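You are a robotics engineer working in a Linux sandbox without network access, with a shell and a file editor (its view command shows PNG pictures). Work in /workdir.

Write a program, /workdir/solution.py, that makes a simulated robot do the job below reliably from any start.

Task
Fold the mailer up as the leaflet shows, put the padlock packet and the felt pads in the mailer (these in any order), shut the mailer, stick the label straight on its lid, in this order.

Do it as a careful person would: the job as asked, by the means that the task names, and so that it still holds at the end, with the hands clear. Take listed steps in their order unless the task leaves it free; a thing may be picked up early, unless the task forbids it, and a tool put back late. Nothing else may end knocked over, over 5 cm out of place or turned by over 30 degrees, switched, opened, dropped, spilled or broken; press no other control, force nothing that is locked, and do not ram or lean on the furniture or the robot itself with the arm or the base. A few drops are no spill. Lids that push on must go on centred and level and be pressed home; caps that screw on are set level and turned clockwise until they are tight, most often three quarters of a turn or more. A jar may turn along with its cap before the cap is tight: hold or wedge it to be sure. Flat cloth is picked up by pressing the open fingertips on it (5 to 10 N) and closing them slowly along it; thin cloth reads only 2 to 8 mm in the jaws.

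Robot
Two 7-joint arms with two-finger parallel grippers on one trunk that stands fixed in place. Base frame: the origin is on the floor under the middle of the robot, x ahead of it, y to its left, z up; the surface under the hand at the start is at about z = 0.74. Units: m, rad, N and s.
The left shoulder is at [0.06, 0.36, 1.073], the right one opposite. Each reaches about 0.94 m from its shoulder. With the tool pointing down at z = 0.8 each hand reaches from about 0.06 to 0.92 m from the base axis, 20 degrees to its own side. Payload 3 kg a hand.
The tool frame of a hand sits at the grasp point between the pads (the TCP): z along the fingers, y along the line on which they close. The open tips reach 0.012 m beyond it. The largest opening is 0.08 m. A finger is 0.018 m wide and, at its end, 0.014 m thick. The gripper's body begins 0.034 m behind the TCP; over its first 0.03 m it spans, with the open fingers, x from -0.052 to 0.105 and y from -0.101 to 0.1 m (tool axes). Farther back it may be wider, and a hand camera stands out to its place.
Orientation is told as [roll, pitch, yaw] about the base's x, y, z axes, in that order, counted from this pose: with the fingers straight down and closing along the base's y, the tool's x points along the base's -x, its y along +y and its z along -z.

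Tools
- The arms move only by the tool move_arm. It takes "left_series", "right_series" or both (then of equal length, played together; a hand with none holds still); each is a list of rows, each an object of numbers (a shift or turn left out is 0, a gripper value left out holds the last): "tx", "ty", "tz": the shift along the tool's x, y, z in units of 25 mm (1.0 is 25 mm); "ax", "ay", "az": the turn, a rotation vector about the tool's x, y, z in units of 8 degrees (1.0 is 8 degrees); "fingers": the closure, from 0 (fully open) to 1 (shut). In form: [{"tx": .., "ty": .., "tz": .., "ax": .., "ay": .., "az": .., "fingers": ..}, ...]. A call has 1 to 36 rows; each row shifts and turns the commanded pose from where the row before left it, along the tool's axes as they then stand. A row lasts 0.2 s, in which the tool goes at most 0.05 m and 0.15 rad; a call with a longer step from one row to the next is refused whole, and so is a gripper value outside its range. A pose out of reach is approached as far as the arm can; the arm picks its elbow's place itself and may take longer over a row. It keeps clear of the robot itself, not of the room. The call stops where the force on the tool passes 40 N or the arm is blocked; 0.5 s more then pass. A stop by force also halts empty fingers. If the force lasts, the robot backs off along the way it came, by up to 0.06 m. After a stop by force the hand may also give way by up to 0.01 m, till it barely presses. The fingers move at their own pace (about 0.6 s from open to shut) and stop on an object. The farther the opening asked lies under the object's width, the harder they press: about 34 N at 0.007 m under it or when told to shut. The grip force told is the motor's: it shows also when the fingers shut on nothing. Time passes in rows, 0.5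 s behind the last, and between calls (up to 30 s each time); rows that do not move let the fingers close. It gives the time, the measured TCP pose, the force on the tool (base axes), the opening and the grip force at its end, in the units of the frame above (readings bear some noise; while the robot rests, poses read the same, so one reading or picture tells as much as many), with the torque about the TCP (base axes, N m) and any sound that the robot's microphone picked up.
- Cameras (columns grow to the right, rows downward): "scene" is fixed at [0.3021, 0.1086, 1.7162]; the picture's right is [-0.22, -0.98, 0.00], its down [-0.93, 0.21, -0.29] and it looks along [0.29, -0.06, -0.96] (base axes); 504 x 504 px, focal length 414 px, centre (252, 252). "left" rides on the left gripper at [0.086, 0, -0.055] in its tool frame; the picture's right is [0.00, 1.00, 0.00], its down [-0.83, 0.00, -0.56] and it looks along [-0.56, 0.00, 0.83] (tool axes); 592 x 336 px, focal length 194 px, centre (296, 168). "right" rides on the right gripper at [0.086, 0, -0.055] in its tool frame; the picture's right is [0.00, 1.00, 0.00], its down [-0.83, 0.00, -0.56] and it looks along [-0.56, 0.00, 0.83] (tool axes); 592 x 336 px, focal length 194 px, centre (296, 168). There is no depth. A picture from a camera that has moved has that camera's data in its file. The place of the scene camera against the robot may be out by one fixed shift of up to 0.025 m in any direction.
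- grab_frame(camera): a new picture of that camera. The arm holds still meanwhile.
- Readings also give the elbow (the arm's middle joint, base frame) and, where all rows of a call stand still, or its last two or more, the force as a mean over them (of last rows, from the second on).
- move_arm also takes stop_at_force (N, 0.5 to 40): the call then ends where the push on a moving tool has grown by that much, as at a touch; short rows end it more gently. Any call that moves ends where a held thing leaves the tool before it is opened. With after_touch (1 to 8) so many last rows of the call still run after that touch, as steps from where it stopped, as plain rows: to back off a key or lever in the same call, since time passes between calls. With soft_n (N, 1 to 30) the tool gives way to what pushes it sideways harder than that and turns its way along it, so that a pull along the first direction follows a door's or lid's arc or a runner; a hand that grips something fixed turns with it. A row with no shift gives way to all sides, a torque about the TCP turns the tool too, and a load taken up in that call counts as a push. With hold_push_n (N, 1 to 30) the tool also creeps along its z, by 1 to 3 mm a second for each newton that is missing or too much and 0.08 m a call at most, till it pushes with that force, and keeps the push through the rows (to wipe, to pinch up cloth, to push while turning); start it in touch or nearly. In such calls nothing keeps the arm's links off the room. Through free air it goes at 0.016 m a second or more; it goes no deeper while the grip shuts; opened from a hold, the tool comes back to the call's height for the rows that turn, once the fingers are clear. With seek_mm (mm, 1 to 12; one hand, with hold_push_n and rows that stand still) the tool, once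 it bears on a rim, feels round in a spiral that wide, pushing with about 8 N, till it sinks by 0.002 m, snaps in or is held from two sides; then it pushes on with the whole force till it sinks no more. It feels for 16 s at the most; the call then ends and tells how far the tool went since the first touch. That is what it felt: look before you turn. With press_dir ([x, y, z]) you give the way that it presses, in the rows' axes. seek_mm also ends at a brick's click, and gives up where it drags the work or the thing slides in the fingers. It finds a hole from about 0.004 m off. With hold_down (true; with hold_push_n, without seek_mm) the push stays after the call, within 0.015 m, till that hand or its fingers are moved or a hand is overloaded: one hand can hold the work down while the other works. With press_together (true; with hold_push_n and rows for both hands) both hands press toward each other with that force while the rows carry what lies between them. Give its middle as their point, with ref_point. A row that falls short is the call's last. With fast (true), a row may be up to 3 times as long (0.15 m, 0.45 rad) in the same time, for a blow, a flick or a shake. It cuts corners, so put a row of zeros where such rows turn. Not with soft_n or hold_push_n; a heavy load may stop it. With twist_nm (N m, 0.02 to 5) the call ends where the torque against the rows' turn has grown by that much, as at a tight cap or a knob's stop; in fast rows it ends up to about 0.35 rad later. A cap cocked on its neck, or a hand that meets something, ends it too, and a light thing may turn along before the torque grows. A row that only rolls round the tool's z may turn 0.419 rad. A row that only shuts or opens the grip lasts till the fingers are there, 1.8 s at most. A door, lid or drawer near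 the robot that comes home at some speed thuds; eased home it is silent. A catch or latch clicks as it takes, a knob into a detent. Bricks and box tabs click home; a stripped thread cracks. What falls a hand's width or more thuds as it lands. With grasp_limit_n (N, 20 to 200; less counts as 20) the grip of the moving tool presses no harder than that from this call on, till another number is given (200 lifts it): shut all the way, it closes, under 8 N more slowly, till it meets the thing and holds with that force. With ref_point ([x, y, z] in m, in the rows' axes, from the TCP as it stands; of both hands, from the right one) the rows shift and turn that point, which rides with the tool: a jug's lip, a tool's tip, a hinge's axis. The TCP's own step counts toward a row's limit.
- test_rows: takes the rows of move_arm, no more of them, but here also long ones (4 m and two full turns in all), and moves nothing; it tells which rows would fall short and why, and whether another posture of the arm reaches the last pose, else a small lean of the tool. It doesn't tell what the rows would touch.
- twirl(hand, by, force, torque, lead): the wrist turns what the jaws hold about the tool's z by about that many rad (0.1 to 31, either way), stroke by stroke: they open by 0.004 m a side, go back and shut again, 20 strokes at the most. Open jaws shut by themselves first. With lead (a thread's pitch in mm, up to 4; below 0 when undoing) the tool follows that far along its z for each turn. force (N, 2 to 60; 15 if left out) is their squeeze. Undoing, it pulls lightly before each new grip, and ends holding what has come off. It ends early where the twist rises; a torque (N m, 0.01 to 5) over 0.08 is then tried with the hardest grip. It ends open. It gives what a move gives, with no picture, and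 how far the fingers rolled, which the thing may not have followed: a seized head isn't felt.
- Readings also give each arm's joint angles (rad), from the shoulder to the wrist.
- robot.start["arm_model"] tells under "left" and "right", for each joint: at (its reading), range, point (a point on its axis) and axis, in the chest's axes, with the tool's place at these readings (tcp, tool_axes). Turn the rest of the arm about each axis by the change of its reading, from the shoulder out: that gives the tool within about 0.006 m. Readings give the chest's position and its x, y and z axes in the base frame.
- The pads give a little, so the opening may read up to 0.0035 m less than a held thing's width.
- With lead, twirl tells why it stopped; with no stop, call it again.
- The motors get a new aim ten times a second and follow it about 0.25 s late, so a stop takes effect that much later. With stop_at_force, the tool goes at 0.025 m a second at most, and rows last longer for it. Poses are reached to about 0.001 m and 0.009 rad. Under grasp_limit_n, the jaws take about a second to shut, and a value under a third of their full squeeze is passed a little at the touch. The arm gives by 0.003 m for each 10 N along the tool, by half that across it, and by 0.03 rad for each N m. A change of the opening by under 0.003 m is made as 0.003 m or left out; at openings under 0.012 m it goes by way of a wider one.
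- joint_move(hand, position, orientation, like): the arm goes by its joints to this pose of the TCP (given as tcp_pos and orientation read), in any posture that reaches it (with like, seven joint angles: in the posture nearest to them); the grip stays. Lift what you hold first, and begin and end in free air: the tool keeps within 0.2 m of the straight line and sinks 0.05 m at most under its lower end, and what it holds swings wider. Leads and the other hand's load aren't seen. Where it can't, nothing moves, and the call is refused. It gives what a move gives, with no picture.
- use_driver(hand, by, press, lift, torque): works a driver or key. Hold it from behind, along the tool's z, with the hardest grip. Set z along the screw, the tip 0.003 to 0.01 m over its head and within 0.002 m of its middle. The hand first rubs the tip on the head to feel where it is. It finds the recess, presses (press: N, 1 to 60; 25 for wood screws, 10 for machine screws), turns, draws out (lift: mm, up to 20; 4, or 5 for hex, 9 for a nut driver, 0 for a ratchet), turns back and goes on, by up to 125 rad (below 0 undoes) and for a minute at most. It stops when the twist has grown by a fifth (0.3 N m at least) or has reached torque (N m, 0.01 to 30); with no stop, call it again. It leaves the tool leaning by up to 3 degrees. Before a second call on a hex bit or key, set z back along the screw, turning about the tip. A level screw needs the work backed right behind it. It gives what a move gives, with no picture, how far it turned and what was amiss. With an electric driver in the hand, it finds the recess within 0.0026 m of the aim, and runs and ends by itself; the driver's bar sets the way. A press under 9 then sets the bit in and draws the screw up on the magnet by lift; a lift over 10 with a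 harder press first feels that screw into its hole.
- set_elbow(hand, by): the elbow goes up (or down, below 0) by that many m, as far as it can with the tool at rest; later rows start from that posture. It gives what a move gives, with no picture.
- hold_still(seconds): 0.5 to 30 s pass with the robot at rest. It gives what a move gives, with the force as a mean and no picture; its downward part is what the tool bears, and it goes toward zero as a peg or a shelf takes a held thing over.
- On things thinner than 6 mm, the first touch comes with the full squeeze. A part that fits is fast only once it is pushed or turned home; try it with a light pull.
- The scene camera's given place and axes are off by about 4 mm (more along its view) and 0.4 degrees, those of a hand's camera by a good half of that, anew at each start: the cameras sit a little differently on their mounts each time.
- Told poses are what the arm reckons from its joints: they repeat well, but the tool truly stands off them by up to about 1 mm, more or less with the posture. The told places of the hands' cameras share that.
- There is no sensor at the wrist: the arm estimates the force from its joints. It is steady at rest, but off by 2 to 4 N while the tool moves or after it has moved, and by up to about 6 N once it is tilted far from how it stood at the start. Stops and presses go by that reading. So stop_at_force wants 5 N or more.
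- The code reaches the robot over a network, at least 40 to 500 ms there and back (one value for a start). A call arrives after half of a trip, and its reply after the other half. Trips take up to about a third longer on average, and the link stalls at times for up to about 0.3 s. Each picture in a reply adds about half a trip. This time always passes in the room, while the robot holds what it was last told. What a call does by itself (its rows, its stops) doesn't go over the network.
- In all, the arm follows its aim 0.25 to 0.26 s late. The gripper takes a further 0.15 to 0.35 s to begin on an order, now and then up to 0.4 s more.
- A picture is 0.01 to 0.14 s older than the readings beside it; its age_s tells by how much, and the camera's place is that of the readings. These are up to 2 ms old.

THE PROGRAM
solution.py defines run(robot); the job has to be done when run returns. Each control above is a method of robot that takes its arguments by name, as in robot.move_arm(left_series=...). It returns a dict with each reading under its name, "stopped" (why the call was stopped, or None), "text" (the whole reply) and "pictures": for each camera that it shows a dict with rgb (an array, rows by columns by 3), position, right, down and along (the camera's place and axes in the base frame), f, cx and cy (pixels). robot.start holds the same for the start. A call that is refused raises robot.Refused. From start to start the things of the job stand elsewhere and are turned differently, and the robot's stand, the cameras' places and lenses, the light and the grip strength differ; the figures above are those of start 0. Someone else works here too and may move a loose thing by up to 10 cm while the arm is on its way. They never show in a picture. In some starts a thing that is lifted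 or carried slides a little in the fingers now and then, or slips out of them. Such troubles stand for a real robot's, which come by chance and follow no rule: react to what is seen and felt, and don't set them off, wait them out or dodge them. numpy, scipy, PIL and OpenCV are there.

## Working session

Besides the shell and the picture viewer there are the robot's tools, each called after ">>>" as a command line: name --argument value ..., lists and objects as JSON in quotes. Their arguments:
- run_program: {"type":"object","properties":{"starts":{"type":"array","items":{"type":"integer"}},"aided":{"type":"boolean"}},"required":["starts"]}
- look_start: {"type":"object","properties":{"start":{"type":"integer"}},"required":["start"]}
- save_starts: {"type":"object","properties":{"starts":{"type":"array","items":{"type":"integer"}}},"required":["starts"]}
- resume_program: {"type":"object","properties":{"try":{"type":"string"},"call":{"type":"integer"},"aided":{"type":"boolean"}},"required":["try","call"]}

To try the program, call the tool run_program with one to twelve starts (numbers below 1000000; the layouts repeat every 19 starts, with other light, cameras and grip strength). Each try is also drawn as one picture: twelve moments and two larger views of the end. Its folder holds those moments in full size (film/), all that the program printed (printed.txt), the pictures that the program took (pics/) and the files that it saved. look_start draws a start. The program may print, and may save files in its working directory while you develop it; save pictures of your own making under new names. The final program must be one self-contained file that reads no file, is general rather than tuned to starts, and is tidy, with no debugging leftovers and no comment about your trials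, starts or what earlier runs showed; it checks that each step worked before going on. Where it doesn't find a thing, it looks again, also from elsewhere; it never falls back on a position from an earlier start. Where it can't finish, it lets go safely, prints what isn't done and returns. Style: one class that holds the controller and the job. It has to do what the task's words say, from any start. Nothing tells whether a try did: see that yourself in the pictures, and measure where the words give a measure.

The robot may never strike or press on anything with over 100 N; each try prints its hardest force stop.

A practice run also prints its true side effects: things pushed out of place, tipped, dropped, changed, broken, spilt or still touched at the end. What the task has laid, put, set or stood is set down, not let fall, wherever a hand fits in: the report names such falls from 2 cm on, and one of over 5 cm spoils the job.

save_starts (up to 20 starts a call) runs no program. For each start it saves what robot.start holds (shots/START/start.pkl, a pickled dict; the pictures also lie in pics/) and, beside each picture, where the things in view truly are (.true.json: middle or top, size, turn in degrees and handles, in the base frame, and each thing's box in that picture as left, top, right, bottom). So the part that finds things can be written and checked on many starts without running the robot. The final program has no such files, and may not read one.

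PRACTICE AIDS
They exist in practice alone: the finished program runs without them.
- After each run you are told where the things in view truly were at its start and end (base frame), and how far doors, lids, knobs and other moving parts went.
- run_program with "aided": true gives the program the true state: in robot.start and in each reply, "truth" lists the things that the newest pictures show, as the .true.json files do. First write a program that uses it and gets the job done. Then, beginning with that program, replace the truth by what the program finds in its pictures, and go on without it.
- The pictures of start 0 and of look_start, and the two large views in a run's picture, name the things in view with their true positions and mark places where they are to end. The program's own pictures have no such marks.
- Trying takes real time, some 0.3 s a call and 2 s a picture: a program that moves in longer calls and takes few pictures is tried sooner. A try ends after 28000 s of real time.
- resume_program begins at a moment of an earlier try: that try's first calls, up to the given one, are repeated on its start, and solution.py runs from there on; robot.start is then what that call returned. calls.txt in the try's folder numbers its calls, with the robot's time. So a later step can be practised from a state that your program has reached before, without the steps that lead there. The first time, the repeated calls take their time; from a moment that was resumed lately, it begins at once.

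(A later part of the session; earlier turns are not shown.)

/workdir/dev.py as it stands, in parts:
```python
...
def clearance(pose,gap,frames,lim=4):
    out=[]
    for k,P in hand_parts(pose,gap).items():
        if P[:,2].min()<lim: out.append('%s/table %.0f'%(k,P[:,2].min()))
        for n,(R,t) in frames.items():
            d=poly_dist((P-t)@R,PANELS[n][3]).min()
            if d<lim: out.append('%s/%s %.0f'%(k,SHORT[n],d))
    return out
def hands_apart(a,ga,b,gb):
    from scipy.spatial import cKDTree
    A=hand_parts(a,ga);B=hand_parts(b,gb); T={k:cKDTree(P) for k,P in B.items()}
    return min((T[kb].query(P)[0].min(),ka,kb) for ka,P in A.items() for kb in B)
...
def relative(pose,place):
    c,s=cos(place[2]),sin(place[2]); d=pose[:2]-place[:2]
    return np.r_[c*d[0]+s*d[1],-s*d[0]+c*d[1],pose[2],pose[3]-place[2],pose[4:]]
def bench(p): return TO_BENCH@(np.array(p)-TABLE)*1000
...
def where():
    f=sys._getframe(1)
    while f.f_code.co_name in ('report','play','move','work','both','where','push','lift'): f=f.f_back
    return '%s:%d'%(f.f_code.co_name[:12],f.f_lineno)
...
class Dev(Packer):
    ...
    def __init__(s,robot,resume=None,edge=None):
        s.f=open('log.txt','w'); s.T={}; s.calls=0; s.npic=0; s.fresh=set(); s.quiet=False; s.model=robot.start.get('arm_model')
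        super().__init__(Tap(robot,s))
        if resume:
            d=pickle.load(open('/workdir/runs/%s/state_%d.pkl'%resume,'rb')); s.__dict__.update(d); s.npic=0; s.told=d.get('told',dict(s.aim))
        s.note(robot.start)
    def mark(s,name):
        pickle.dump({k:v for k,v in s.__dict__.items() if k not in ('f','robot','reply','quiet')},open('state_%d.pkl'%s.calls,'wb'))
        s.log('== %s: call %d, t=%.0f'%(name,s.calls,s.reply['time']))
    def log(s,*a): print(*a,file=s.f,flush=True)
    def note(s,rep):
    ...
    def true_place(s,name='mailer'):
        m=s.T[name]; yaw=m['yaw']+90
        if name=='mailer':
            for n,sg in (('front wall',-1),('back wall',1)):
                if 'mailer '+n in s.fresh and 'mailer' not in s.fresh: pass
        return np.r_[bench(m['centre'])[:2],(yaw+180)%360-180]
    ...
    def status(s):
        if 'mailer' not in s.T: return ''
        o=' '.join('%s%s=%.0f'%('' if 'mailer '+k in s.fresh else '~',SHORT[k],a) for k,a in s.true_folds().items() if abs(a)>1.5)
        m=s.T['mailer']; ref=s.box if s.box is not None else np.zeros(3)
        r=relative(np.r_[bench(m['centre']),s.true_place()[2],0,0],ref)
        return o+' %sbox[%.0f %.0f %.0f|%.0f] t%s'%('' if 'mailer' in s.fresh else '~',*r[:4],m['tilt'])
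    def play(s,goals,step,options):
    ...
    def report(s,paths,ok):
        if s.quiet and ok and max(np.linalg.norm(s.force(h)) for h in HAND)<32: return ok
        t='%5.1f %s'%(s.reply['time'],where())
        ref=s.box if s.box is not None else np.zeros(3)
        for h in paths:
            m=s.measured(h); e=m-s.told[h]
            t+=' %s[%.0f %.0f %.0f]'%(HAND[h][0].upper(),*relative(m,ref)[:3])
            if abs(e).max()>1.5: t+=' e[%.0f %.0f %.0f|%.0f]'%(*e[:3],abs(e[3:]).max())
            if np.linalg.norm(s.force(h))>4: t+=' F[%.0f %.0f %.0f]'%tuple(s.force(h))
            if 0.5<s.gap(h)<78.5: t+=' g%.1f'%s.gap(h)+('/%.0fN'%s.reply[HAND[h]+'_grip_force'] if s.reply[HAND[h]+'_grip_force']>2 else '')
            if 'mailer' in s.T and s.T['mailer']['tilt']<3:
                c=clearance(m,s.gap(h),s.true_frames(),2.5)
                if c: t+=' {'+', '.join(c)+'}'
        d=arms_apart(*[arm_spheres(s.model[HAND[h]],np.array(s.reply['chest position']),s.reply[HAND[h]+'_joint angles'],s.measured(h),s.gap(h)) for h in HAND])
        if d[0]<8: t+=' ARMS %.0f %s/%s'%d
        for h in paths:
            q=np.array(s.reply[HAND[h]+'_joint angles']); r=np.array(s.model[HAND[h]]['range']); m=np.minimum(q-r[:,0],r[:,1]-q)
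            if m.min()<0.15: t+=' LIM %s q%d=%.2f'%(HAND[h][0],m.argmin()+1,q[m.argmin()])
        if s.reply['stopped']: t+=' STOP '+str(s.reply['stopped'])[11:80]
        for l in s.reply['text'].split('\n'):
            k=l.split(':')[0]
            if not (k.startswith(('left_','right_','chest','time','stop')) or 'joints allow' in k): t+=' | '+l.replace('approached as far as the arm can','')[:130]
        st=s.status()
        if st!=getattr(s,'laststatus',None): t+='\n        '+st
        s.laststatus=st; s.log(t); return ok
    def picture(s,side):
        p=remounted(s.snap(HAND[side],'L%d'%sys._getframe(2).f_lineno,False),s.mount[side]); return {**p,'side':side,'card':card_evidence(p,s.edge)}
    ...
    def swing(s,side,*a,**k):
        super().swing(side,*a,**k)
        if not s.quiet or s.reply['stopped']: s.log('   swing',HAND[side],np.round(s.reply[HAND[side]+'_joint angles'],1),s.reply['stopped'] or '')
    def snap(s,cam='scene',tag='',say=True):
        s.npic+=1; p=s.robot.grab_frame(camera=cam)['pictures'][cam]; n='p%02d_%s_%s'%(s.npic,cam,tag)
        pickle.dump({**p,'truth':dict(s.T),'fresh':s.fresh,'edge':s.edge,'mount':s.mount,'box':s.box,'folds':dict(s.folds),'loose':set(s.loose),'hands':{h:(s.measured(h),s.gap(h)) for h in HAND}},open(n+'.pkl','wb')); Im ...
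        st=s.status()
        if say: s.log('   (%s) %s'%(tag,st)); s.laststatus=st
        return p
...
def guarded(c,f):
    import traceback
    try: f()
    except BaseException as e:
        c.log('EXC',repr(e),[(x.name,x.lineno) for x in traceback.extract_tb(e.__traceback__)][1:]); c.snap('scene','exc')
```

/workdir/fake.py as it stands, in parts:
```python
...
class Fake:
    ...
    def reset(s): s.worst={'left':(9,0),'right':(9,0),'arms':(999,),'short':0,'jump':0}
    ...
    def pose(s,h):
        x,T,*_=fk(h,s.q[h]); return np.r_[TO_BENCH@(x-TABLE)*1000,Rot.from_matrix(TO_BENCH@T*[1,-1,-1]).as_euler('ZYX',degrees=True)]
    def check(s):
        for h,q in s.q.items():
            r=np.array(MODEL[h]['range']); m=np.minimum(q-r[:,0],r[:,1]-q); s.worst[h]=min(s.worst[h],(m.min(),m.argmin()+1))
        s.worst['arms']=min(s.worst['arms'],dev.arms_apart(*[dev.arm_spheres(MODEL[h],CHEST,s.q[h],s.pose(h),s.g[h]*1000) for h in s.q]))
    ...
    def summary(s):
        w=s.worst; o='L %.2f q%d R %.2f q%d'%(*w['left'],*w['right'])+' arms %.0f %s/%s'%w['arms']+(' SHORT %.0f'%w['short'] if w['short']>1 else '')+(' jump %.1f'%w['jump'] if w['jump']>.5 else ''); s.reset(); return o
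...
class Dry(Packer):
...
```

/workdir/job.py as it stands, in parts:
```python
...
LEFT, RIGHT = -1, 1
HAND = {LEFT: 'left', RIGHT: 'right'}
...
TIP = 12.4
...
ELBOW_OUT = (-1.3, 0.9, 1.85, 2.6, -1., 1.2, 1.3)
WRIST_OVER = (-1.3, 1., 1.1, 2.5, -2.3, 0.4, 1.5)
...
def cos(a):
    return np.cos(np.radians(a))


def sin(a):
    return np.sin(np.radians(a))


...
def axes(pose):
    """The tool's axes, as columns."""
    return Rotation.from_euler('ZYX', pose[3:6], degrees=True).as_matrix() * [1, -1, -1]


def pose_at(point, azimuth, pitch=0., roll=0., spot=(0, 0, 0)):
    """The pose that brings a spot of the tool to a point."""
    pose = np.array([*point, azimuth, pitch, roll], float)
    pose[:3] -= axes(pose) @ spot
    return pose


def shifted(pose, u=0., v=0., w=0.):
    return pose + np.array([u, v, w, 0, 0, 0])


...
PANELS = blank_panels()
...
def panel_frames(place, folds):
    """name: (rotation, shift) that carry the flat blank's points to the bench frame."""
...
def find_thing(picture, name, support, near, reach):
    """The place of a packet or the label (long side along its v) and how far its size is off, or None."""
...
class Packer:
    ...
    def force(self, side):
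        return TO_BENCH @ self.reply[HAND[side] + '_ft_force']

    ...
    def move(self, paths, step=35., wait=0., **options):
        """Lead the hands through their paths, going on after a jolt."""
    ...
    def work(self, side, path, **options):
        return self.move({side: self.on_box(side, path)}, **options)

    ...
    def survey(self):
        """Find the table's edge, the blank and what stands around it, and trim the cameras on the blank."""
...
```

```bash
cd /workdir && python - <<'E'
s=open('dev.py').read()
s=s.replace("""        return o+' %sbox[""","""        for n in getattr(s,'things',()):
            t=s.T.get(n)
            if t: o+=' %s%s[%.0f %.0f %.0f|%.0f t%s]'%('' if n in s.fresh else '~',n[:3],*relative(np.r_[bench(t['centre']),(t['yaw']+(90 if 'label' in n else 0)),0,0],ref)[:4],t['tilt'])
        return o+' %sbox[""")
s=s.replace("""        if s.quiet and ok and max(np.linalg.norm(s.force(h)) for h in HAND)<32: return ok
""","""        hush=s.quiet and ok and max(np.linalg.norm(s.force(h)) for h in HAND)<32
""")
s=s.replace("""        s.laststatus=st; s.log(t); return ok""","""        s.laststatus=st; s.log(t,hush=hush); return ok""")
s=s.replace("def log(s,*a): print(*a,file=s.f,flush=True)","""def log(s,*a,hush=False):
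        print(*a,file=s.ff,flush=True)
        if not hush: print(*a,file=s.f,flush=True)""")
s=s.replace("s.f=open('log.txt','w');","s.f=open('log.txt','w'); s.ff=open('full.txt','w');")
s=s.replace("k not in ('f','robot','reply','quiet')","k not in ('f','ff','robot','reply','quiet')")
s=s.replace("t='%5.1f %s'%(s.reply['time'],where())","t='%d %5.1f %s'%(s.calls,s.reply['time'],where())")
open('dev.py','w').write(s)
E
cat > solution.py <<'E'
import sys; sys.path.insert(0,'/workdir')
from dev import *
def run(robot):
    c=Dev(robot); c.things=('address label',)
    def f():
        c.survey()
        F=c.around[RIGHT].mean(0)
        c.move({RIGHT:[shifted(c.aim[RIGHT],w=60)]})
        c.swing(RIGHT,(F[0],F[1]-70,220,-90,-20,0),ELBOW_OUT,(0,0,0))
        p=c.picture(RIGHT); L,off=find_thing(p,'label',75,F,150); c.log('label',L,off,c.T['address label'])
        t=c.T['address label']; L=np.r_[bench(t['centre'])[:2],t['yaw']+90]
        c.box=L
        def tip(v,w,gap,roll=40): return pose_at((0,v,w),0,0,roll,spot=(0,-gap/2*s,TIP)),gap
        s=1 if axes((0,0,0,0,0,40))[2,1]>0 else -1
        c.log('s',s)
        c.swing(RIGHT,(0,-80,200,0,0,40),WRIST_OVER)
        c.move({LEFT:[shifted(c.aim[LEFT],w=60)]})
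        c.swing(LEFT,(160,0,170,0,35,0),ELBOW_OUT)
        c.snap('left'); 
        c.work(RIGHT,[tip(-60,110,28),tip(-55,63.5,28)]); c.snap('left'); c.snap('right')
        c.work(RIGHT,[tip(-33,63.5,28)],step=4); c.snap('left')
        c.work(RIGHT,[tip(-31.5,68,20),tip(-31.5,68,20),tip(-30,72,12),tip(-30,72,12)],step=4); c.snap('left')
        c.work(RIGHT,[tip(-28,76,0)],step=4,wait=1); c.snap('left'); c.snap('right')
        c.mark('gripped')
        for d in (20,40,62,90):
            c.work(RIGHT,[tip(-28+.5*d,76+.87*d,0)],step=4); c.snap('left')
        c.snap('right'); c.log(c.T['address label'])
        c.mark('lifted')
    guarded(c,f)
E
```

```text
(no output)
```

>>> run_program --starts '[0]' --aided true

```text
start 0: the program ran to its end; ended at 44 s after 34 calls; force stops 0; side effects: order label is still touched; picture: runs/040_start0/film.png
truly, at the start (base frame, m): mailer middle [0.5, 0.056, 0.741], turned -118.0 degrees; padlock packet middle [0.691, 0.295, 0.765], turned -19.0 degrees; mailer inside top [0.503, 0.054, 0.743], turned -118.0 degrees; felt pads middle [0.729, 0.387, 0.763], turned -28.0 degrees; address label middle [0.631, -0.258, 0.815], turned -68.0 degrees; label feeder middle [0.668, -0.243, 0.777], turned -68.0 degrees; mailer left front ear middle [0.477, 0.205, 0.741], turned to -0.0 degrees (shut 90.0, open 0.0); mailer left inner wall middle [0.593, 0.232, 0.741], turned to 0.0 degrees (shut 90.0, open 0.0); mailer left wall top middle [0.577, 0.202, 0.741], turned to 0.0 degrees (shut 90.0, open 0.0); mailer left outer wall middle [0.56, 0.171, 0.741], turned to -0.0 degrees (shut 90.0, open 0.0); mailer right lid wing middle [0.607, -0.126, 0.741], turned to 0.0 degrees (shut 90.0, open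 0.0); mailer front wall middle [0.42, 0.098, 0.741], turned to 0.0 degrees (shut 90.0, open 0.0); mailer right back ear middle [0.522, -0.093, 0.741], turned to 0.0 degrees (shut 90.0, open 0.0); mailer tuck flap middle [0.734, -0.068, 0.741], turned to -0.0 degrees (shut 90.0, open 0.0); order board middle [0.71, 0.341, 0.747], turned -23.0 degrees; mailer lid middle [0.658, -0.028, 0.741], turned to -0.0 degrees (shut 90.0, open 0.0)
truly, at the end (base frame, m): mailer middle [0.5, 0.056, 0.741], turned -118.0 degrees; padlock packet middle [0.691, 0.295, 0.765], turned -19.0 degrees; felt pads middle [0.729, 0.387, 0.763], turned -28.0 degrees; address label middle [0.661, -0.245, 0.872], turned -68.0 degrees; label feeder middle [0.668, -0.243, 0.777], turned -68.0 degrees; mailer right lid wing middle [0.607, -0.126, 0.741], turned to 0.0 degrees (shut 90.0, open 0.0); mailer right back ear middle [0.522, -0.093, 0.741], turned to 0.0 degrees (shut 90.0, open 0.0); mailer lid middle [0.658, -0.028, 0.741], turned to -0.0 degrees (shut 90.0, open 0.0); mailer back wall middle [0.58, 0.013, 0.741], turned to -0.0 degrees (shut 90.0, open 0.0); mailer right outer wall middle [0.439, -0.059, 0.741], turned to -0.0 degrees (shut 90.0, open 0.0); mailer right wall top middle [0.422, -0.09, 0.741], turned to 0.0 degrees (shut 90.0, open 0.0); mailer right inner wall middle [0.406, -0.12, 0.741], turned to 0.0 degrees (shut 90.0, open 0.0); mailer tuck flap middle [0.734, -0.068, 0.741], turned to -0.0 degrees (shut 90.0, open 0.0); mailer left lid wing middle [0.71, 0.069, 0.741], turned to 0.0 degrees (shut 90.0, open 0.0); mailer right front ear middle [0.364, -0.01, 0.741], turned to -0.0 degrees (shut 90.0, open 0.0); mailer left back ear middle [0.635, 0.121, 0.741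], turned to 0.0 degrees (shut 90.0, open 0.0)
truly, parts that move: mailer left front ear turns from 90 (shut) to 0 (open) degrees: -0 at the start, -0 to -0 on the way, -0 at the end; mailer left inner wall turns from 90 (shut) to 0 (open) degrees: 0 at the start, 0 to 0 on the way, 0 at the end; mailer left wall top turns from 90 (shut) to 0 (open) degrees: 0 at the start, 0 to 0 on the way, 0 at the end; mailer left outer wall turns from 90 (shut) to 0 (open) degrees: -0 at the start, -0 to -0 on the way, -0 at the end; mailer right lid wing turns from 90 (shut) to 0 (open) degrees: 0 at the start, 0 to 0 on the way, 0 at the end; mailer front wall turns from 90 (shut) to 0 (open) degrees: 0 at the start, 0 to 0 on the way, 0 at the end; mailer right back ear turns from 90 (shut) to 0 (open) degrees: 0 at the start, 0 to 0 on the way, 0 at the end; mailer tuck flap turns from 90 (shut) to 0 (open) degrees: -0 at the start, -0 to -0 on the way, -0 at the end
```

```bash
cd /workdir && ./logs 040 300; ls runs/040_start0/p*.png
```

```text
#### /workdir/runs/040_start0
   swing left [ 0.5 -0.2 -0.2  2.   0.   1.6  0.4] 
   swing right [ 0.5 -0.2 -0.2  2.   0.1  1.6  0.4] 
   swing left [-0.9  1.3  1.7  2.  -1.6  1.5 -1.8] 
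   swing right [-1.1  0.6  1.7  2.4 -0.9  1.2 -0.7] 
9  15.0 f:8 R[209 77 291]
         add[217 262 75|50 t0] box[0 -0 1|-0] t0
   swing right [-0.6  0.7  0.9  1.6 -0.4  1.5  0.3] 
label [250.09848022 628.31170654  21.03751183] 20.71643829345703 {'name': 'address label', 'centre': [0.631, -0.258, 0.815], 'size': [0.06, 0.085, 0.0], 'yaw': -68.0, 'tilt': 0, 'foot_top_z': [0.814, 0.816]}
s -1
   swing right [-1.5  0.6  1.4  2.5 -2.   0.2 -0.3] 
13  21.9 f:17 L[-416 210 290]
         add[0 0 75|0 t0] box[-340 -4 1|-50] t0
   swing left [-0.5  1.5  1.4  1.9 -1.7  0.8  0.3] 
   ()  add[0 0 75|0 t0] box[-340 -4 1|-50] t0
16  27.7 f:20 R[-0 -52 81] g28.1
   ()  add[0 0 75|0 t0] box[-340 -4 1|-50] t0
   ()  add[0 0 75|0 t0] box[-340 -4 1|-50] t0
19  30.2 f:21 R[-0 -30 82] g28.1
   ()  add[0 0 75|0 t0] box[-340 -4 1|-50] t0
21  32.0 f:22 R[0 -33 85] g11.9
         add[-0 2 80|0 t4] box[-340 -4 1|-50] t0
   ()  add[-0 2 80|0 t4] box[-340 -4 1|-50] t0
23  34.2 f:23 R[-0 -33 93] e[-1 2 8|2] F[-2 10 17] g2.0/34N
         add[-0 4 84|0 t0] box[-340 -4 1|-50] t0
   ()  add[-0 4 84|0 t0] box[-340 -4 1|-50] t0
   ()  add[-0 4 84|0 t0] box[-340 -4 1|-50] t0
== gripped: call 25, t=34
26  36.8 f:26 R[0 -26 103]
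         add[-0 10 90|0 t15] box[-340 -4 1|-50] t0
   ()  add[-0 10 90|0 t15] box[-340 -4 1|-50] t0
28  39.0 f:26 R[-0 -17 121]
         add[-1 17 99|0 t32] box[-340 -4 1|-50] t0
   ()  add[-1 17 98|0 t32] box[-340 -4 1|-50] t0
30  41.2 f:26 R[-0 -6 140]
         add[-1 20 108|0 t50] box[-340 -4 1|-50] t0
   ()  add[-0 21 108|0 t50] box[-340 -4 1|-50] t0
32  43.8 f:26 R[-0 8 164]
         add[-1 33 132|0 t54] box[-340 -4 1|-50] t0
   ()  add[-1 33 132|0 t54] box[-340 -4 1|-50] t0
   ()  add[-1 33 132|0 t54] box[-340 -4 1|-50] t0
{'name': 'address label', 'centre': [0.661, -0.245, 0.872], 'size': [0.06, 0.085, 0.0], 'yaw': -68.0, 'tilt': 54, 'foot_top_z': [0.838, 0.906]}
== lifted: call 34, t=44
runs/040_start0/p01_left_L6.png
runs/040_start0/p02_right_L6.png
runs/040_start0/p03_left_L6.png
runs/040_start0/p04_right_L6.png
runs/040_start0/p05_right_L172.png
runs/040_start0/p06_left_.png
runs/040_start0/p07_left_.png
runs/040_start0/p08_right_.png
runs/040_start0/p09_left_.png
runs/040_start0/p10_left_.png
runs/040_start0/p11_left_.png
runs/040_start0/p12_right_.png
runs/040_start0/p13_left_.png
runs/040_start0/p14_left_.png
runs/040_start0/p15_left_.png
runs/040_start0/p16_left_.png
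runs/040_start0/p17_right_.png
```

```bash
cd /workdir && cat > mont.py <<'E'
"""montage: mont.py run cols crop|- scale n n n"""
import sys,glob
from PIL import Image,ImageDraw
run,cols,crop,sc=sys.argv[1],int(sys.argv[2]),sys.argv[3],float(sys.argv[4]); A=[]
for n in sys.argv[5:]:
    x=Image.open(glob.glob('/workdir/runs/%s/p%02d_*.png'%(run,int(n)))[0])
    if crop!='-': x=x.crop(tuple(map(int,crop.split(','))))
    x=x.resize((int(x.width*sc),int(x.height*sc)),Image.LANCZOS); ImageDraw.Draw(x).text((3,3),n,fill=(255,255,0)); A.append(x)
w,h=max(x.width for x in A),max(x.height for x in A); W=Image.new('RGB',(w*cols,h*-(-len(A)//cols)))
for i,x in enumerate(A): W.paste(x,(w*(i%cols),h*(i//cols)))
W.save('/workdir/v/a.png')
E
python mont.py 040_start0 2 - 1 5 8 12 17 7 16
```

```text
(no output)
```

View /workdir/v/a.png

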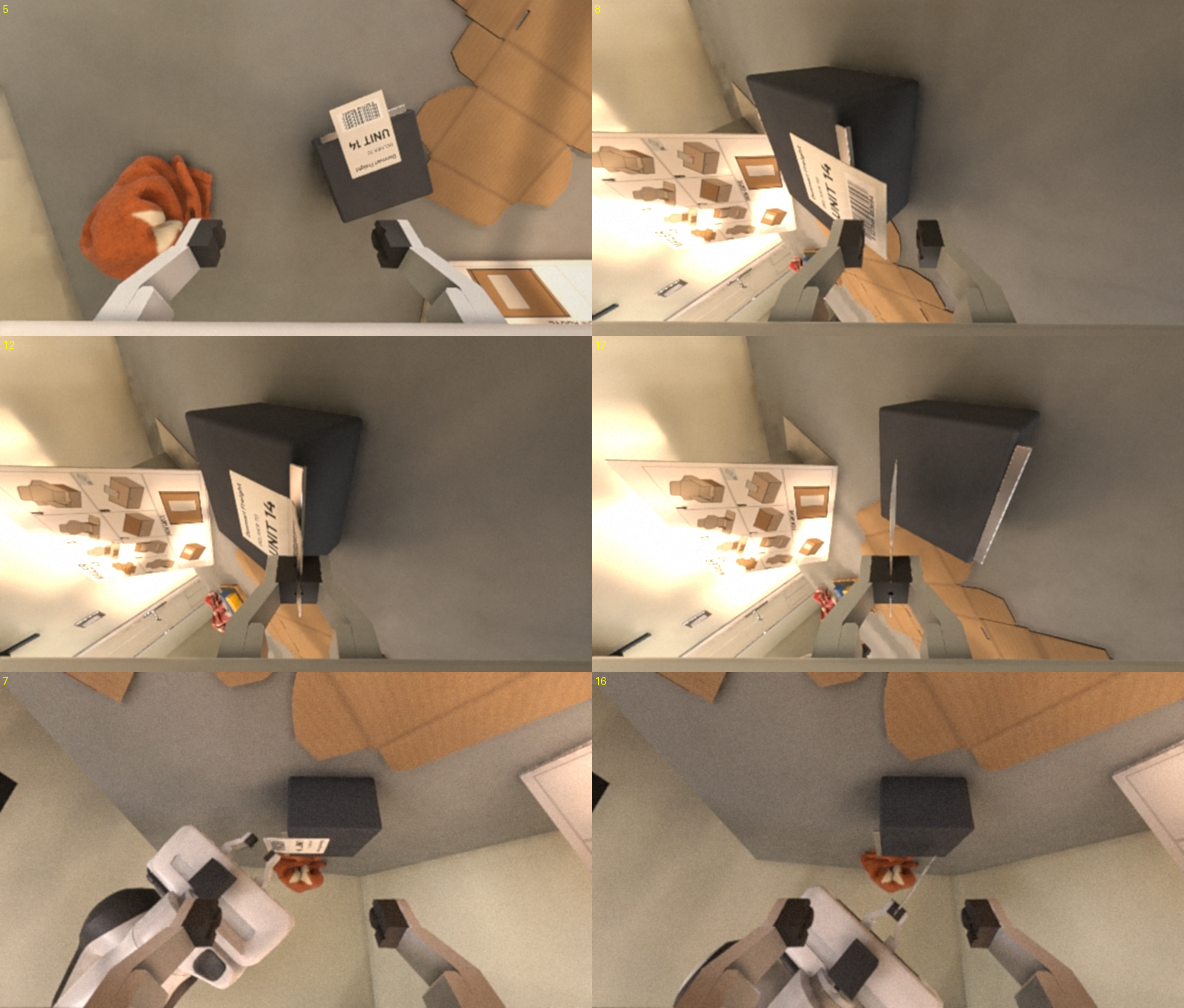

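```bash
cd /workdir && python mont.py 040_start0 3 220,110,360,250 3 9 10 11 13 14 15
```

```text
(no output)
```

View /workdir/v/a.png

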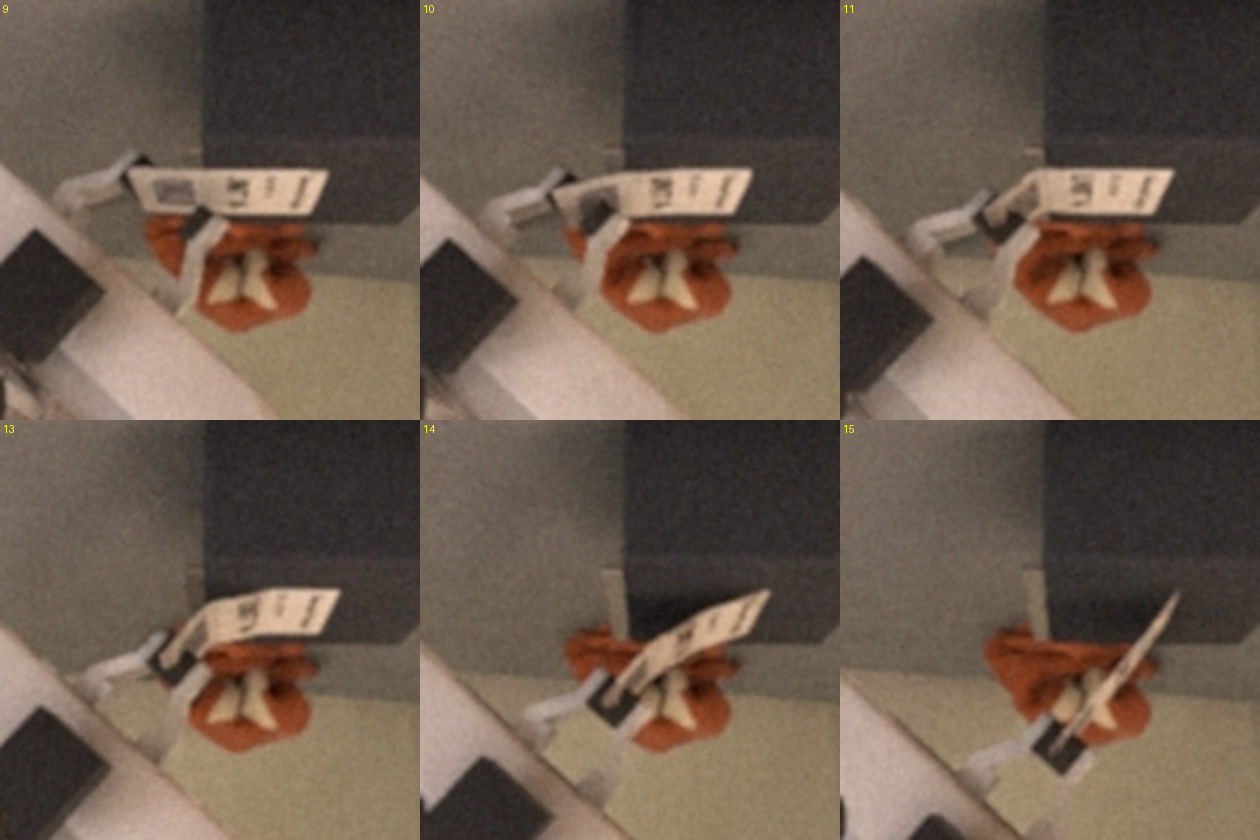

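```bash
cd /workdir && cat > solution.py <<'E'
import sys; sys.path.insert(0,'/workdir')
from dev import *
def run(robot):
    c=Dev(robot,resume=('040_start0',34)); c.things=('address label',)
    def f():
        c.move({RIGHT:[shifted(c.aim[RIGHT],w=50)]})
        c.move({LEFT:[shifted(c.aim[LEFT],u=-250,w=80)]})
        c.box=c.true_place()
        c.swing(LEFT,(150,0,130,0,30,0),ELBOW_OUT)
        R=25
        def hinge(v,w,gap=0): return pose_at((0,v,w),0,0,R,spot=(0,gap/2,TIP+13)),gap
        def arc(a): return hinge(42.5-56.3*cos(a),3.5+56.3*sin(a))
        c.work(RIGHT,[(shifted(arc(68)[0],w=120),0)]); c.work(RIGHT,[(shifted(arc(68)[0],w=10),0)]); c.snap('left')
        for a in (68,50,30,15,2):
            c.work(RIGHT,[arc(a+8) if a<68 else arc(a),arc(a)],step=4); c.snap('left')
        c.work(RIGHT,[hinge(-13.8,5.5,g) for g in (5,10,15,20,20,20)],step=4); c.snap('left')
        for d in (8,16,30):
            c.work(RIGHT,[hinge(-13.8-d,5.5,20)],step=3); c.snap('left')
        c.work(RIGHT,[hinge(-60,40,20)]); c.snap('left'); c.snap('right'); c.log(c.T['address label'])
        c.mark('laid')
        for v in (28,0,-28):
            t=pose_at((0,v,3),0,0,0,spot=(0,0,TIP))
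            c.work(RIGHT,[(shifted(t,w=30),0),shifted(t,w=3)]); c.work(RIGHT,[shifted(t,w=-2.5)],step=3,wait=.4)
            c.work(RIGHT,[shifted(t,w=30)])
        c.snap('left'); c.log(c.T['address label'])
        c.work(RIGHT,[shifted(t,w=130)]); c.snap('right')
    guarded(c,f)
E
```

```text
(no output)
```

>>> resume_program --try "040_start0" --call 34 --aided true

```text
start 0: the program ran to its end; ended at 94 s after 47 calls; force stops 4, the hardest at 40 N; side effects: order label is still touched; picture: runs/041_start0/film.png
truly, at the start (base frame, m): mailer middle [0.5, 0.056, 0.741], turned -118.0 degrees; padlock packet middle [0.691, 0.295, 0.765], turned -19.0 degrees; mailer inside top [0.503, 0.054, 0.743], turned -118.0 degrees; felt pads middle [0.729, 0.387, 0.763], turned -28.0 degrees; address label middle [0.631, -0.258, 0.815], turned -68.0 degrees; label feeder middle [0.668, -0.243, 0.777], turned -68.0 degrees; mailer left front ear middle [0.477, 0.205, 0.741], turned to -0.0 degrees (shut 90.0, open 0.0); mailer left inner wall middle [0.593, 0.232, 0.741], turned to 0.0 degrees (shut 90.0, open 0.0); mailer left wall top middle [0.577, 0.202, 0.741], turned to 0.0 degrees (shut 90.0, open 0.0); mailer left outer wall middle [0.56, 0.171, 0.741], turned to -0.0 degrees (shut 90.0, open 0.0); mailer right lid wing middle [0.607, -0.126, 0.741], turned to 0.0 degrees (shut 90.0, open 0.0); mailer front wall middle [0.42, 0.098, 0.741], turned to 0.0 degrees (shut 90.0, open 0.0); mailer right back ear middle [0.522, -0.093, 0.741], turned to 0.0 degrees (shut 90.0, open 0.0); mailer tuck flap middle [0.734, -0.068, 0.741], turned to -0.0 degrees (shut 90.0, open 0.0); order board middle [0.71, 0.341, 0.747],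 turned -23.0 degrees; mailer lid middle [0.658, -0.028, 0.741], turned to -0.0 degrees (shut 90.0, open 0.0)
truly, at the end (base frame, m): mailer middle [0.466, 0.072, 0.742], turned -118.0 degrees; padlock packet middle [0.691, 0.295, 0.765], turned -19.0 degrees; mailer inside top [0.469, 0.07, 0.743], turned -118.0 degrees; felt pads middle [0.729, 0.387, 0.763], turned -28.0 degrees; address label middle [0.474, 0.066, 0.851], turned -118.0 degrees; mailer left wall top middle [0.543, 0.217, 0.742], turned to 0.3 degrees (shut 90.0, open 0.0); mailer left outer wall middle [0.527, 0.187, 0.742], turned to -0.0 degrees (shut 90.0, open 0.0); mailer left inner wall middle [0.559, 0.248, 0.742], turned to 0.3 degrees (shut 90.0, open 0.0); mailer left back ear middle [0.601, 0.137, 0.742], turned to 0.5 degrees (shut 90.0, open 0.0); mailer back wall middle [0.546, 0.029, 0.742], turned to -0.0 degrees (shut 90.0, open 0.0); mailer front wall middle [0.386, 0.114, 0.742], turned to 0.0 degrees (shut 90.0, open 0.0); mailer left front ear middle [0.444, 0.221, 0.742], turned to 0.2 degrees (shut 90.0, open 0.0); mailer right outer wall middle [0.404, -0.043, 0.742], turned to 0.1 degrees (shut 90.0, open 0.0); mailer left lid wing middle [0.677, 0.084, 0.742], turned to 0.4 degrees (shut 90.0, open 0.0); mailer right back ear middle [0.487, -0.077, 0.742], turned to 0.3 degrees (shut 90.0, open 0.0); mailer right front ear middle [0.33, 0.007, 0.741], turned to -0.3 degrees (shut 90.0, open 0.0)
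truly, parts that move: mailer left front ear turns from 90 (shut) to 0 (open) degrees: -0 at the start, -0 to 0.3 on the way, 0.2 at the end; mailer left inner wall turns from 90 (shut) to 0 (open) degrees: 0 at the start, 0 to 0.3 on the way, 0.3 at the end; mailer left wall top turns from 90 (shut) to 0 (open) degrees: 0 at the start, 0 to 0.3 on the way, 0.3 at the end; mailer left outer wall turns from 90 (shut) to 0 (open) degrees: -0 at the start, -0 to 0.6 on the way, -0 at the end; mailer right lid wing turns from 90 (shut) to 0 (open) degrees: 0 at the start, 0 to 0.2 on the way, 0.2 at the end; mailer front wall turns from 90 (shut) to 0 (open) degrees: 0 at the start, 0 to 0 on the way, 0 at the end; mailer right back ear turns from 90 (shut) to 0 (open) degrees: 0 at the start, 0 to 0.5 on the way, 0.3 at the end; mailer tuck flap turns from 90 (shut) to 0 (open) degrees: -0 at the start, -0 to -0 on the way, -0 at the end
```

```bash
cd /workdir && ./logs 041 300; python mont.py 041_start0 4 200,100,400,260 1.5 1 2 3 4 5 6 7 8 9 10 11 13
```

```text
#### /workdir/runs/041_start0
35  45.4 f:6 R[1 8 214]
         add[0 33 181|0 t54] box[-340 -4 1|-50] t0
36  47.7 f:7 L[-392 93 250]
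         add[-1 33 181|0 t54] box[-340 -4 1|-50] t0
   swing left [-1.1  1.5  1.4  2.1 -1.1  1.2 -1.2] 
38  52.8 f:13 R[1 10 199] e[0 -2 0|0]
         add[1 26 161|0 t66] box[0 0 1|0] t0
39  54.3 f:13 R[-0 10 89]
         add[-0 26 51|0 t67] box[0 0 1|0] t0
   ()  add[-0 26 51|0 t68] box[0 0 1|0] t0
41  56.1 f:15 R[0 10 80]
         add[-0 26 42|0 t66] box[0 0 1|0] t0
   ()  add[-0 26 42|0 t66] box[0 0 1|0] t0
43  58.0 f:15 R[-0 -5 71]
         add[0 18 37|0 t54] box[0 0 1|0] t0
   ()  add[0 18 37|0 t54] box[0 0 1|0] t0
45  60.0 f:15 R[1 -17 55]
         add[0 13 30|0 t37] box[0 0 1|0] t0
   ()  add[1 12 30|0 t37] box[0 0 1|0] t0
47  61.8 f:15 R[0 -23 41]
         add[-0 9 23|0 t25] box[0 0 2|0] t0
   ()  add[-0 9 23|0 t25] box[0 0 1|0] t0
49  63.6 f:15 R[1 -25 29]
         add[0 8 17|0 t2] box[1 0 1|0] t0
   ()  add[0 8 17|0 t2] box[1 0 1|0] t0
51  65.8 f:16 R[1 -16 33] g19.6
         add[0 8 17|0 t0] box[1 -3 2|0] t0
   ()  add[0 8 17|0 t0] box[1 -3 2|0] t0
53  67.4 f:18 R[0 -24 33] g19.6
         add[1 0 17|0 t0] box[0 -9 2|0] t0
   ()  add[0 1 17|0 t0] box[0 -9 2|0] t0
55  69.0 f:18 R[0 -32 33] g19.6
         add[1 -8 17|0 t0] box[-0 -17 2|0] t0
   ()  add[1 -8 17|0 t0] box[-0 -17 2|0] t0
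57  70.9 f:18 R[1 -46 34] g19.6
         add[1 -21 18|-1 t0] box[0 -33 2|0] t0
   ()  add[1 -21 18|-1 t0] box[0 -33 2|0] t0
59  72.3 f:19 R[1 -61 68] g19.6
         add[0 -37 48|-1 t7] box[1 -51 34|-1] t7
   ()  add[0 -37 48|-1 t7] box[1 -51 34|-1] t7
   ()  add[0 -37 48|-1 t7] box[1 -51 34|-1] t7
{'name': 'address label', 'centre': [0.467, 0.073, 0.788], 'size': [0.06, 0.085, 0.0], 'yaw': -119.0, 'tilt': 7, 'foot_top_z': [0.771, 0.806]}
== laid: call 61, t=72
62  74.3 f:23 R[-1 -15 59] STOP row 4 (right hand): the force on the tool passed its limit at 40 N (t
         add[-2 12 31|0 t40] box[0 -19 1|0] t0
63  75.2 f:23 L[-150 -0 130]
         add[-1 12 31|0 t40] box[0 -19 1|0] t0
64  76.7 f:23 R[-0 29 31] STOP row 3 (right hand): the force on the tool passed its limit at 40 N (t
         add[-1 57 17|1 t0] box[0 -13 1|0] t0
65  77.6 f:23 L[-149 0 130]
66  78.5 f:23 R[-1 29 28] e[-1 1 10|1] F[2 1 17]
         add[-1 57 17|0 t0] box[-1 -13 1|0] t0
67  80.0 f:23 R[-2 29 26] e[-1 1 13|1] F[7 -3 28]
68  81.0 f:24 R[0 28 45]
         add[2 56 34|0 t4] box[2 -14 22|0] t4
69  82.3 f:23 R[-0 -0 26] STOP row 2 (right hand): the force on the tool passed its limit at 40 N (t
         add[0 27 18|0 t0] box[0 -43 1|0] t0
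70  83.2 f:23 L[-150 -0 130]
         add[0 27 17|0 t0] box[0 -43 1|0] t0
71  84.1 f:23 R[-1 -0 26] e[-1 0 7|0] F[6 -4 19]
72  85.5 f:23 R[-2 -0 22] e[-2 0 9|1] F[1 -2 18]
73  86.5 f:24 R[-0 -0 45]
         add[1 21 30|0 t59] box[1 -56 1|0] t0
74  87.8 f:23 R[0 -28 21] STOP row 2 (right hand): the force on the tool passed its limit at 40 N (t
         add[2 0 17|0 t0] box[3 -54 1|0] t0
75  88.7 f:23 L[-150 0 130]
76  89.6 f:23 R[0 -28 21] e[0 0 3|0] F[1 0 5]
77  91.1 f:23 R[-0 -28 19] e[-0 0 6|0] F[2 -1 15]
         add[2 0 17|0 t0] box[2 -55 1|0] t0
78  92.1 f:24 R[-0 -28 45]
         add[2 0 41|0 t6] box[3 -54 30|0] t6
   ()  add[2 0 41|0 t6] box[3 -54 30|0] t6
{'name': 'address label', 'centre': [0.499, 0.054, 0.781], 'size': [0.06, 0.085, 0.0], 'yaw': -118.0, 'tilt': 6, 'foot_top_z': [0.764, 0.798]}
80  93.8 f:26 R[0 -28 146] | heard: thud
         add[3 -32 111|0 t97] box[2 -38 2|0] t0
   ()  add[3 -27 111|0 t87] box[2 -38 2|0] t0
```

View /workdir/v/a.png

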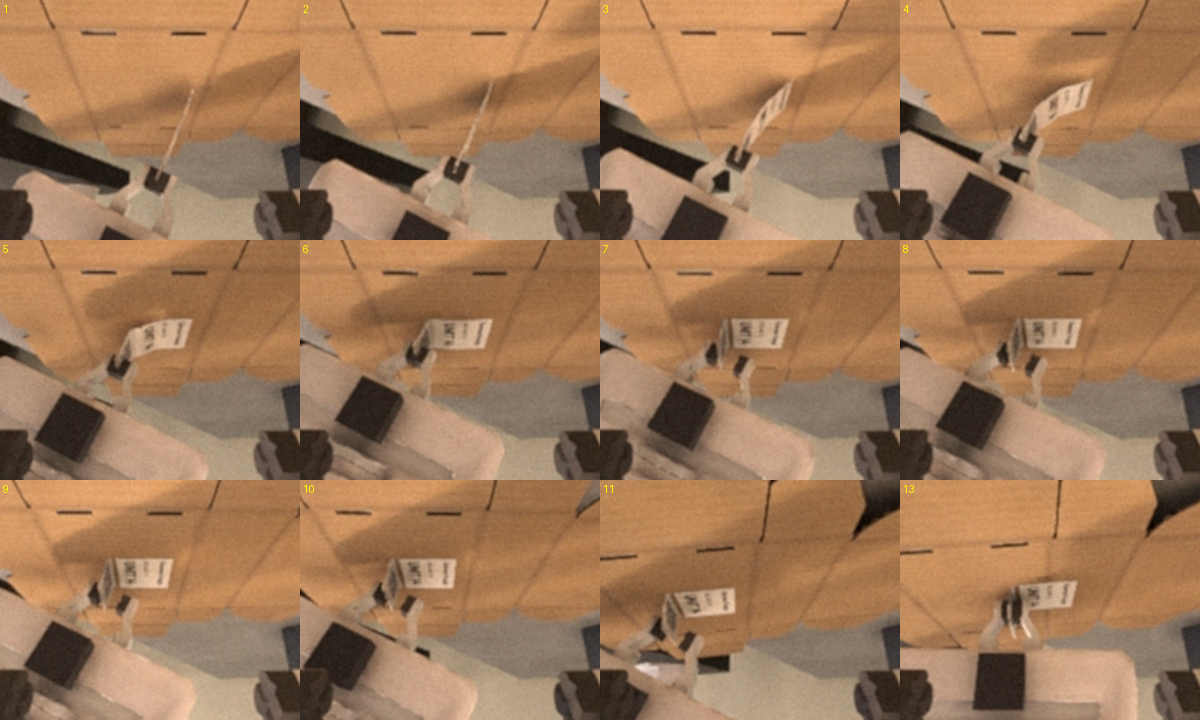

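```bash
cd /workdir && export OMP_NUM_THREADS=1 OPENBLAS_NUM_THREADS=1 && cat > t14.py <<'E'
from fake import *
for R,top,cands in ((25,3,((30,30,-20),(45,30,-20),(60,30,-15),(90,30,0))),(40,67,((45,40,-15),(60,35,-10),(90,30,0),(90,40,0)))):
  for az,pi,u in cands:
    c=Dry(Fake()); c.verbose=False; c.box=np.array([-56,500,-28.]) if top==3 else np.array([0,450.,0])
    c.swing(RIGHT,pose_at((0,-14,top+2),0,0,R,spot=(0,6,TIP+13)),WRIST_OVER); c.robot.g['right']=.012; c.robot.g['left']=0
    c.swing(LEFT,pose_at((-u,18,top),az,pi,spot=(9,0,TIP)),ELBOW_OUT); c.robot.reset(); c.robot.check()
    print(R,az,pi,c.robot.summary(),dev.hands_apart(c.robot.pose('left'),0,c.robot.pose('right'),12),c.robot.q['right'].round(1),c.robot.q['left'].round(1))
E
python t14.py
```

```text
25 30 30 L 0.19 q2 R 0.52 q2 arms -42 l7/body (np.float64(0.5883834323940497), 'body', 'block') [-0.1  1.2  1.2  1.9 -1.7  1.3  0.7] [-0.7  1.5  1.3  1.9 -1.1  1.2 -1.6]
25 45 30 L 0.21 q2 R 0.52 q2 arms -49 l7/body (np.float64(0.2451651658465721), 'block', 'body') [-0.1  1.2  1.2  1.9 -1.7  1.3  0.7] [-0.6  1.5  1.3  1.8 -1.1  1.4 -1.8]
25 60 30 L 0.24 q2 R 0.52 q2 arms -56 l7/body (np.float64(0.7905501482964163), 'block', 'body') [-0.1  1.2  1.2  1.9 -1.7  1.3  0.7] [-0.5  1.5  1.3  1.7 -1.   1.5 -2. ]
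25 90 30 L 0.30 q2 R 0.52 q2 arms -88 l6/l6 (np.float64(0.7095656723421816), 'body', 'body') [-0.1  1.2  1.2  1.9 -1.7  1.3  0.7] [-0.3  1.4  1.2  1.6 -1.1  1.6 -2.4]
40 45 40 L 0.22 q2 R 0.59 q4 arms -14 l7/body (np.float64(4.186779387969828), 'block', 'body') [-0.4  0.9  1.3  2.4 -2.   1.2  0.6] [-0.8  1.5  1.3  2.1 -0.9  1.  -1.3]
40 60 35 L 0.29 q2 R 0.59 q4 arms -26 l7/body (np.float64(1.14689198076625), 'block', 'body') [-0.4  0.9  1.3  2.4 -2.   1.2  0.6] [-0.6  1.4  1.3  2.  -0.9  1.2 -1.5]
40 90 30 L 0.37 q2 R 0.59 q4 arms -35 l7/body (np.float64(2.452477465167126), 'block', 'body') [-0.4  0.9  1.3  2.4 -2.   1.2  0.6] [-0.4  1.4  1.3  1.8 -0.9  1.4 -1.9]
40 90 40 L 0.30 q2 R 0.59 q4 arms -15 l7/body (np.float64(5.389317206487869), 'block', 'body') [-0.4  0.9  1.3  2.4 -2.   1.2  0.6] [-0.4  1.4  1.3  1.7 -0.8  1.6 -2. ]
```

```bash
cd /workdir && export OMP_NUM_THREADS=1 OPENBLAS_NUM_THREADS=1 && cat > t14.py <<'E'
from fake import *
top=67
for R in (40,48):
  for az,pi,u,v in ((0,55,-20,15),(20,55,-20,20),(45,52,-15,25),(70,52,-5,25),(90,50,0,22),(90,52,0,30)):
    c=Dry(Fake()); c.verbose=False; c.box=np.array([0,450.,0])
    c.swing(RIGHT,pose_at((0,-14,top+2),0,0,R,spot=(0,6,TIP+13)),WRIST_OVER); c.robot.g['right']=.012; c.robot.g['left']=0
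    P=pose_at((-u,v,top),az,pi,spot=(9,0,TIP)); c.swing(LEFT,P,ELBOW_OUT); c.robot.reset(); c.robot.check()
    fr=panel_frames(c.box,{k:90 for k in PANELS if k!='base'})
    print(R,az,pi,c.robot.summary(),'%.0f %s %s'%dev.hands_apart(c.robot.pose('left'),0,c.robot.pose('right'),12),c.robot.q['left'].round(1),dev.clearance(c.robot.pose('left'),0,fr,10))
E
python t14.py
```

```text
40 0 55 L 0.05 q2 R 0.59 q4 arms -8 body/l7 1 body block [-1.   1.7  1.1  2.3 -1.6  0.4 -0.5] ['cam/lOW 7', 'f+/LID 1', 'f-/LID 1']
40 20 55 L 0.03 q2 R 0.59 q4 arms 19 f-/f- 16 f- f- [-1.   1.7  1.2  2.2 -1.1  0.7 -1.1] ['stalk/BW 7', 'stalk/lBE 7', 'stalk/lOW 4', 'stalk/lWT 5', 'stalk/lIW 10', 'cam/BW 3', 'cam/lBE 1', 'cam/lOW 0', 'cam/lIW 6', 'f+/LID 1', 'f-/LID 1']
40 45 52 L 0.09 q2 R 0.59 q4 arms 15 l7/body 19 f- f- [-0.8  1.6  1.3  2.  -0.8  1.1 -1.4] ['f+/LID 1', 'f-/LID 1']
40 70 52 L 0.14 q2 R 0.59 q4 arms 14 l7/body 20 f- f- [-0.5  1.6  1.3  1.7 -0.7  1.5 -1.8] ['f+/LID 1', 'f-/LID 1']
40 90 50 L 0.21 q2 R 0.59 q4 arms 9 l7/body 20 f- f- [-0.3  1.5  1.3  1.5 -0.7  1.7 -2. ] ['f+/LID 1', 'f-/LID 1']
40 90 52 L 0.19 q2 R 0.59 q4 arms 21 l7/body 26 f- f- [-0.3  1.5  1.3  1.4 -0.7  1.8 -2. ] ['f+/LID 1', 'f-/LID 1']
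48 0 55 L 0.05 q2 R 0.55 q4 arms -10 body/l7 1 body block [-1.   1.7  1.1  2.3 -1.6  0.4 -0.5] ['cam/lOW 7', 'f+/LID 1', 'f-/LID 1']
48 20 55 L 0.03 q2 R 0.55 q4 arms 22 f-/f- 19 f- f- [-1.   1.7  1.2  2.2 -1.1  0.7 -1.1] ['stalk/BW 7', 'stalk/lBE 7', 'stalk/lOW 4', 'stalk/lWT 5', 'stalk/lIW 10', 'cam/BW 3', 'cam/lBE 1', 'cam/lOW 0', 'cam/lIW 6', 'f+/LID 1', 'f-/LID 1']
48 45 52 L 0.09 q2 R 0.55 q4 arms 26 f-/f- 22 f- f- [-0.8  1.6  1.3  2.  -0.8  1.1 -1.4] ['f+/LID 1', 'f-/LID 1']
48 70 52 L 0.14 q2 R 0.55 q4 arms 27 f-/f- 23 f- f- [-0.5  1.6  1.3  1.7 -0.7  1.5 -1.8] ['f+/LID 1', 'f-/LID 1']
48 90 50 L 0.21 q2 R 0.55 q4 arms 24 f+/f- 23 f+ f- [-0.3  1.5  1.3  1.5 -0.7  1.7 -2. ] ['f+/LID 1', 'f-/LID 1']
48 90 52 L 0.19 q2 R 0.55 q4 arms 31 f+/f- 30 f+ f- [-0.3  1.5  1.3  1.4 -0.7  1.8 -2. ] ['f+/LID 1', 'f-/LID 1']
```

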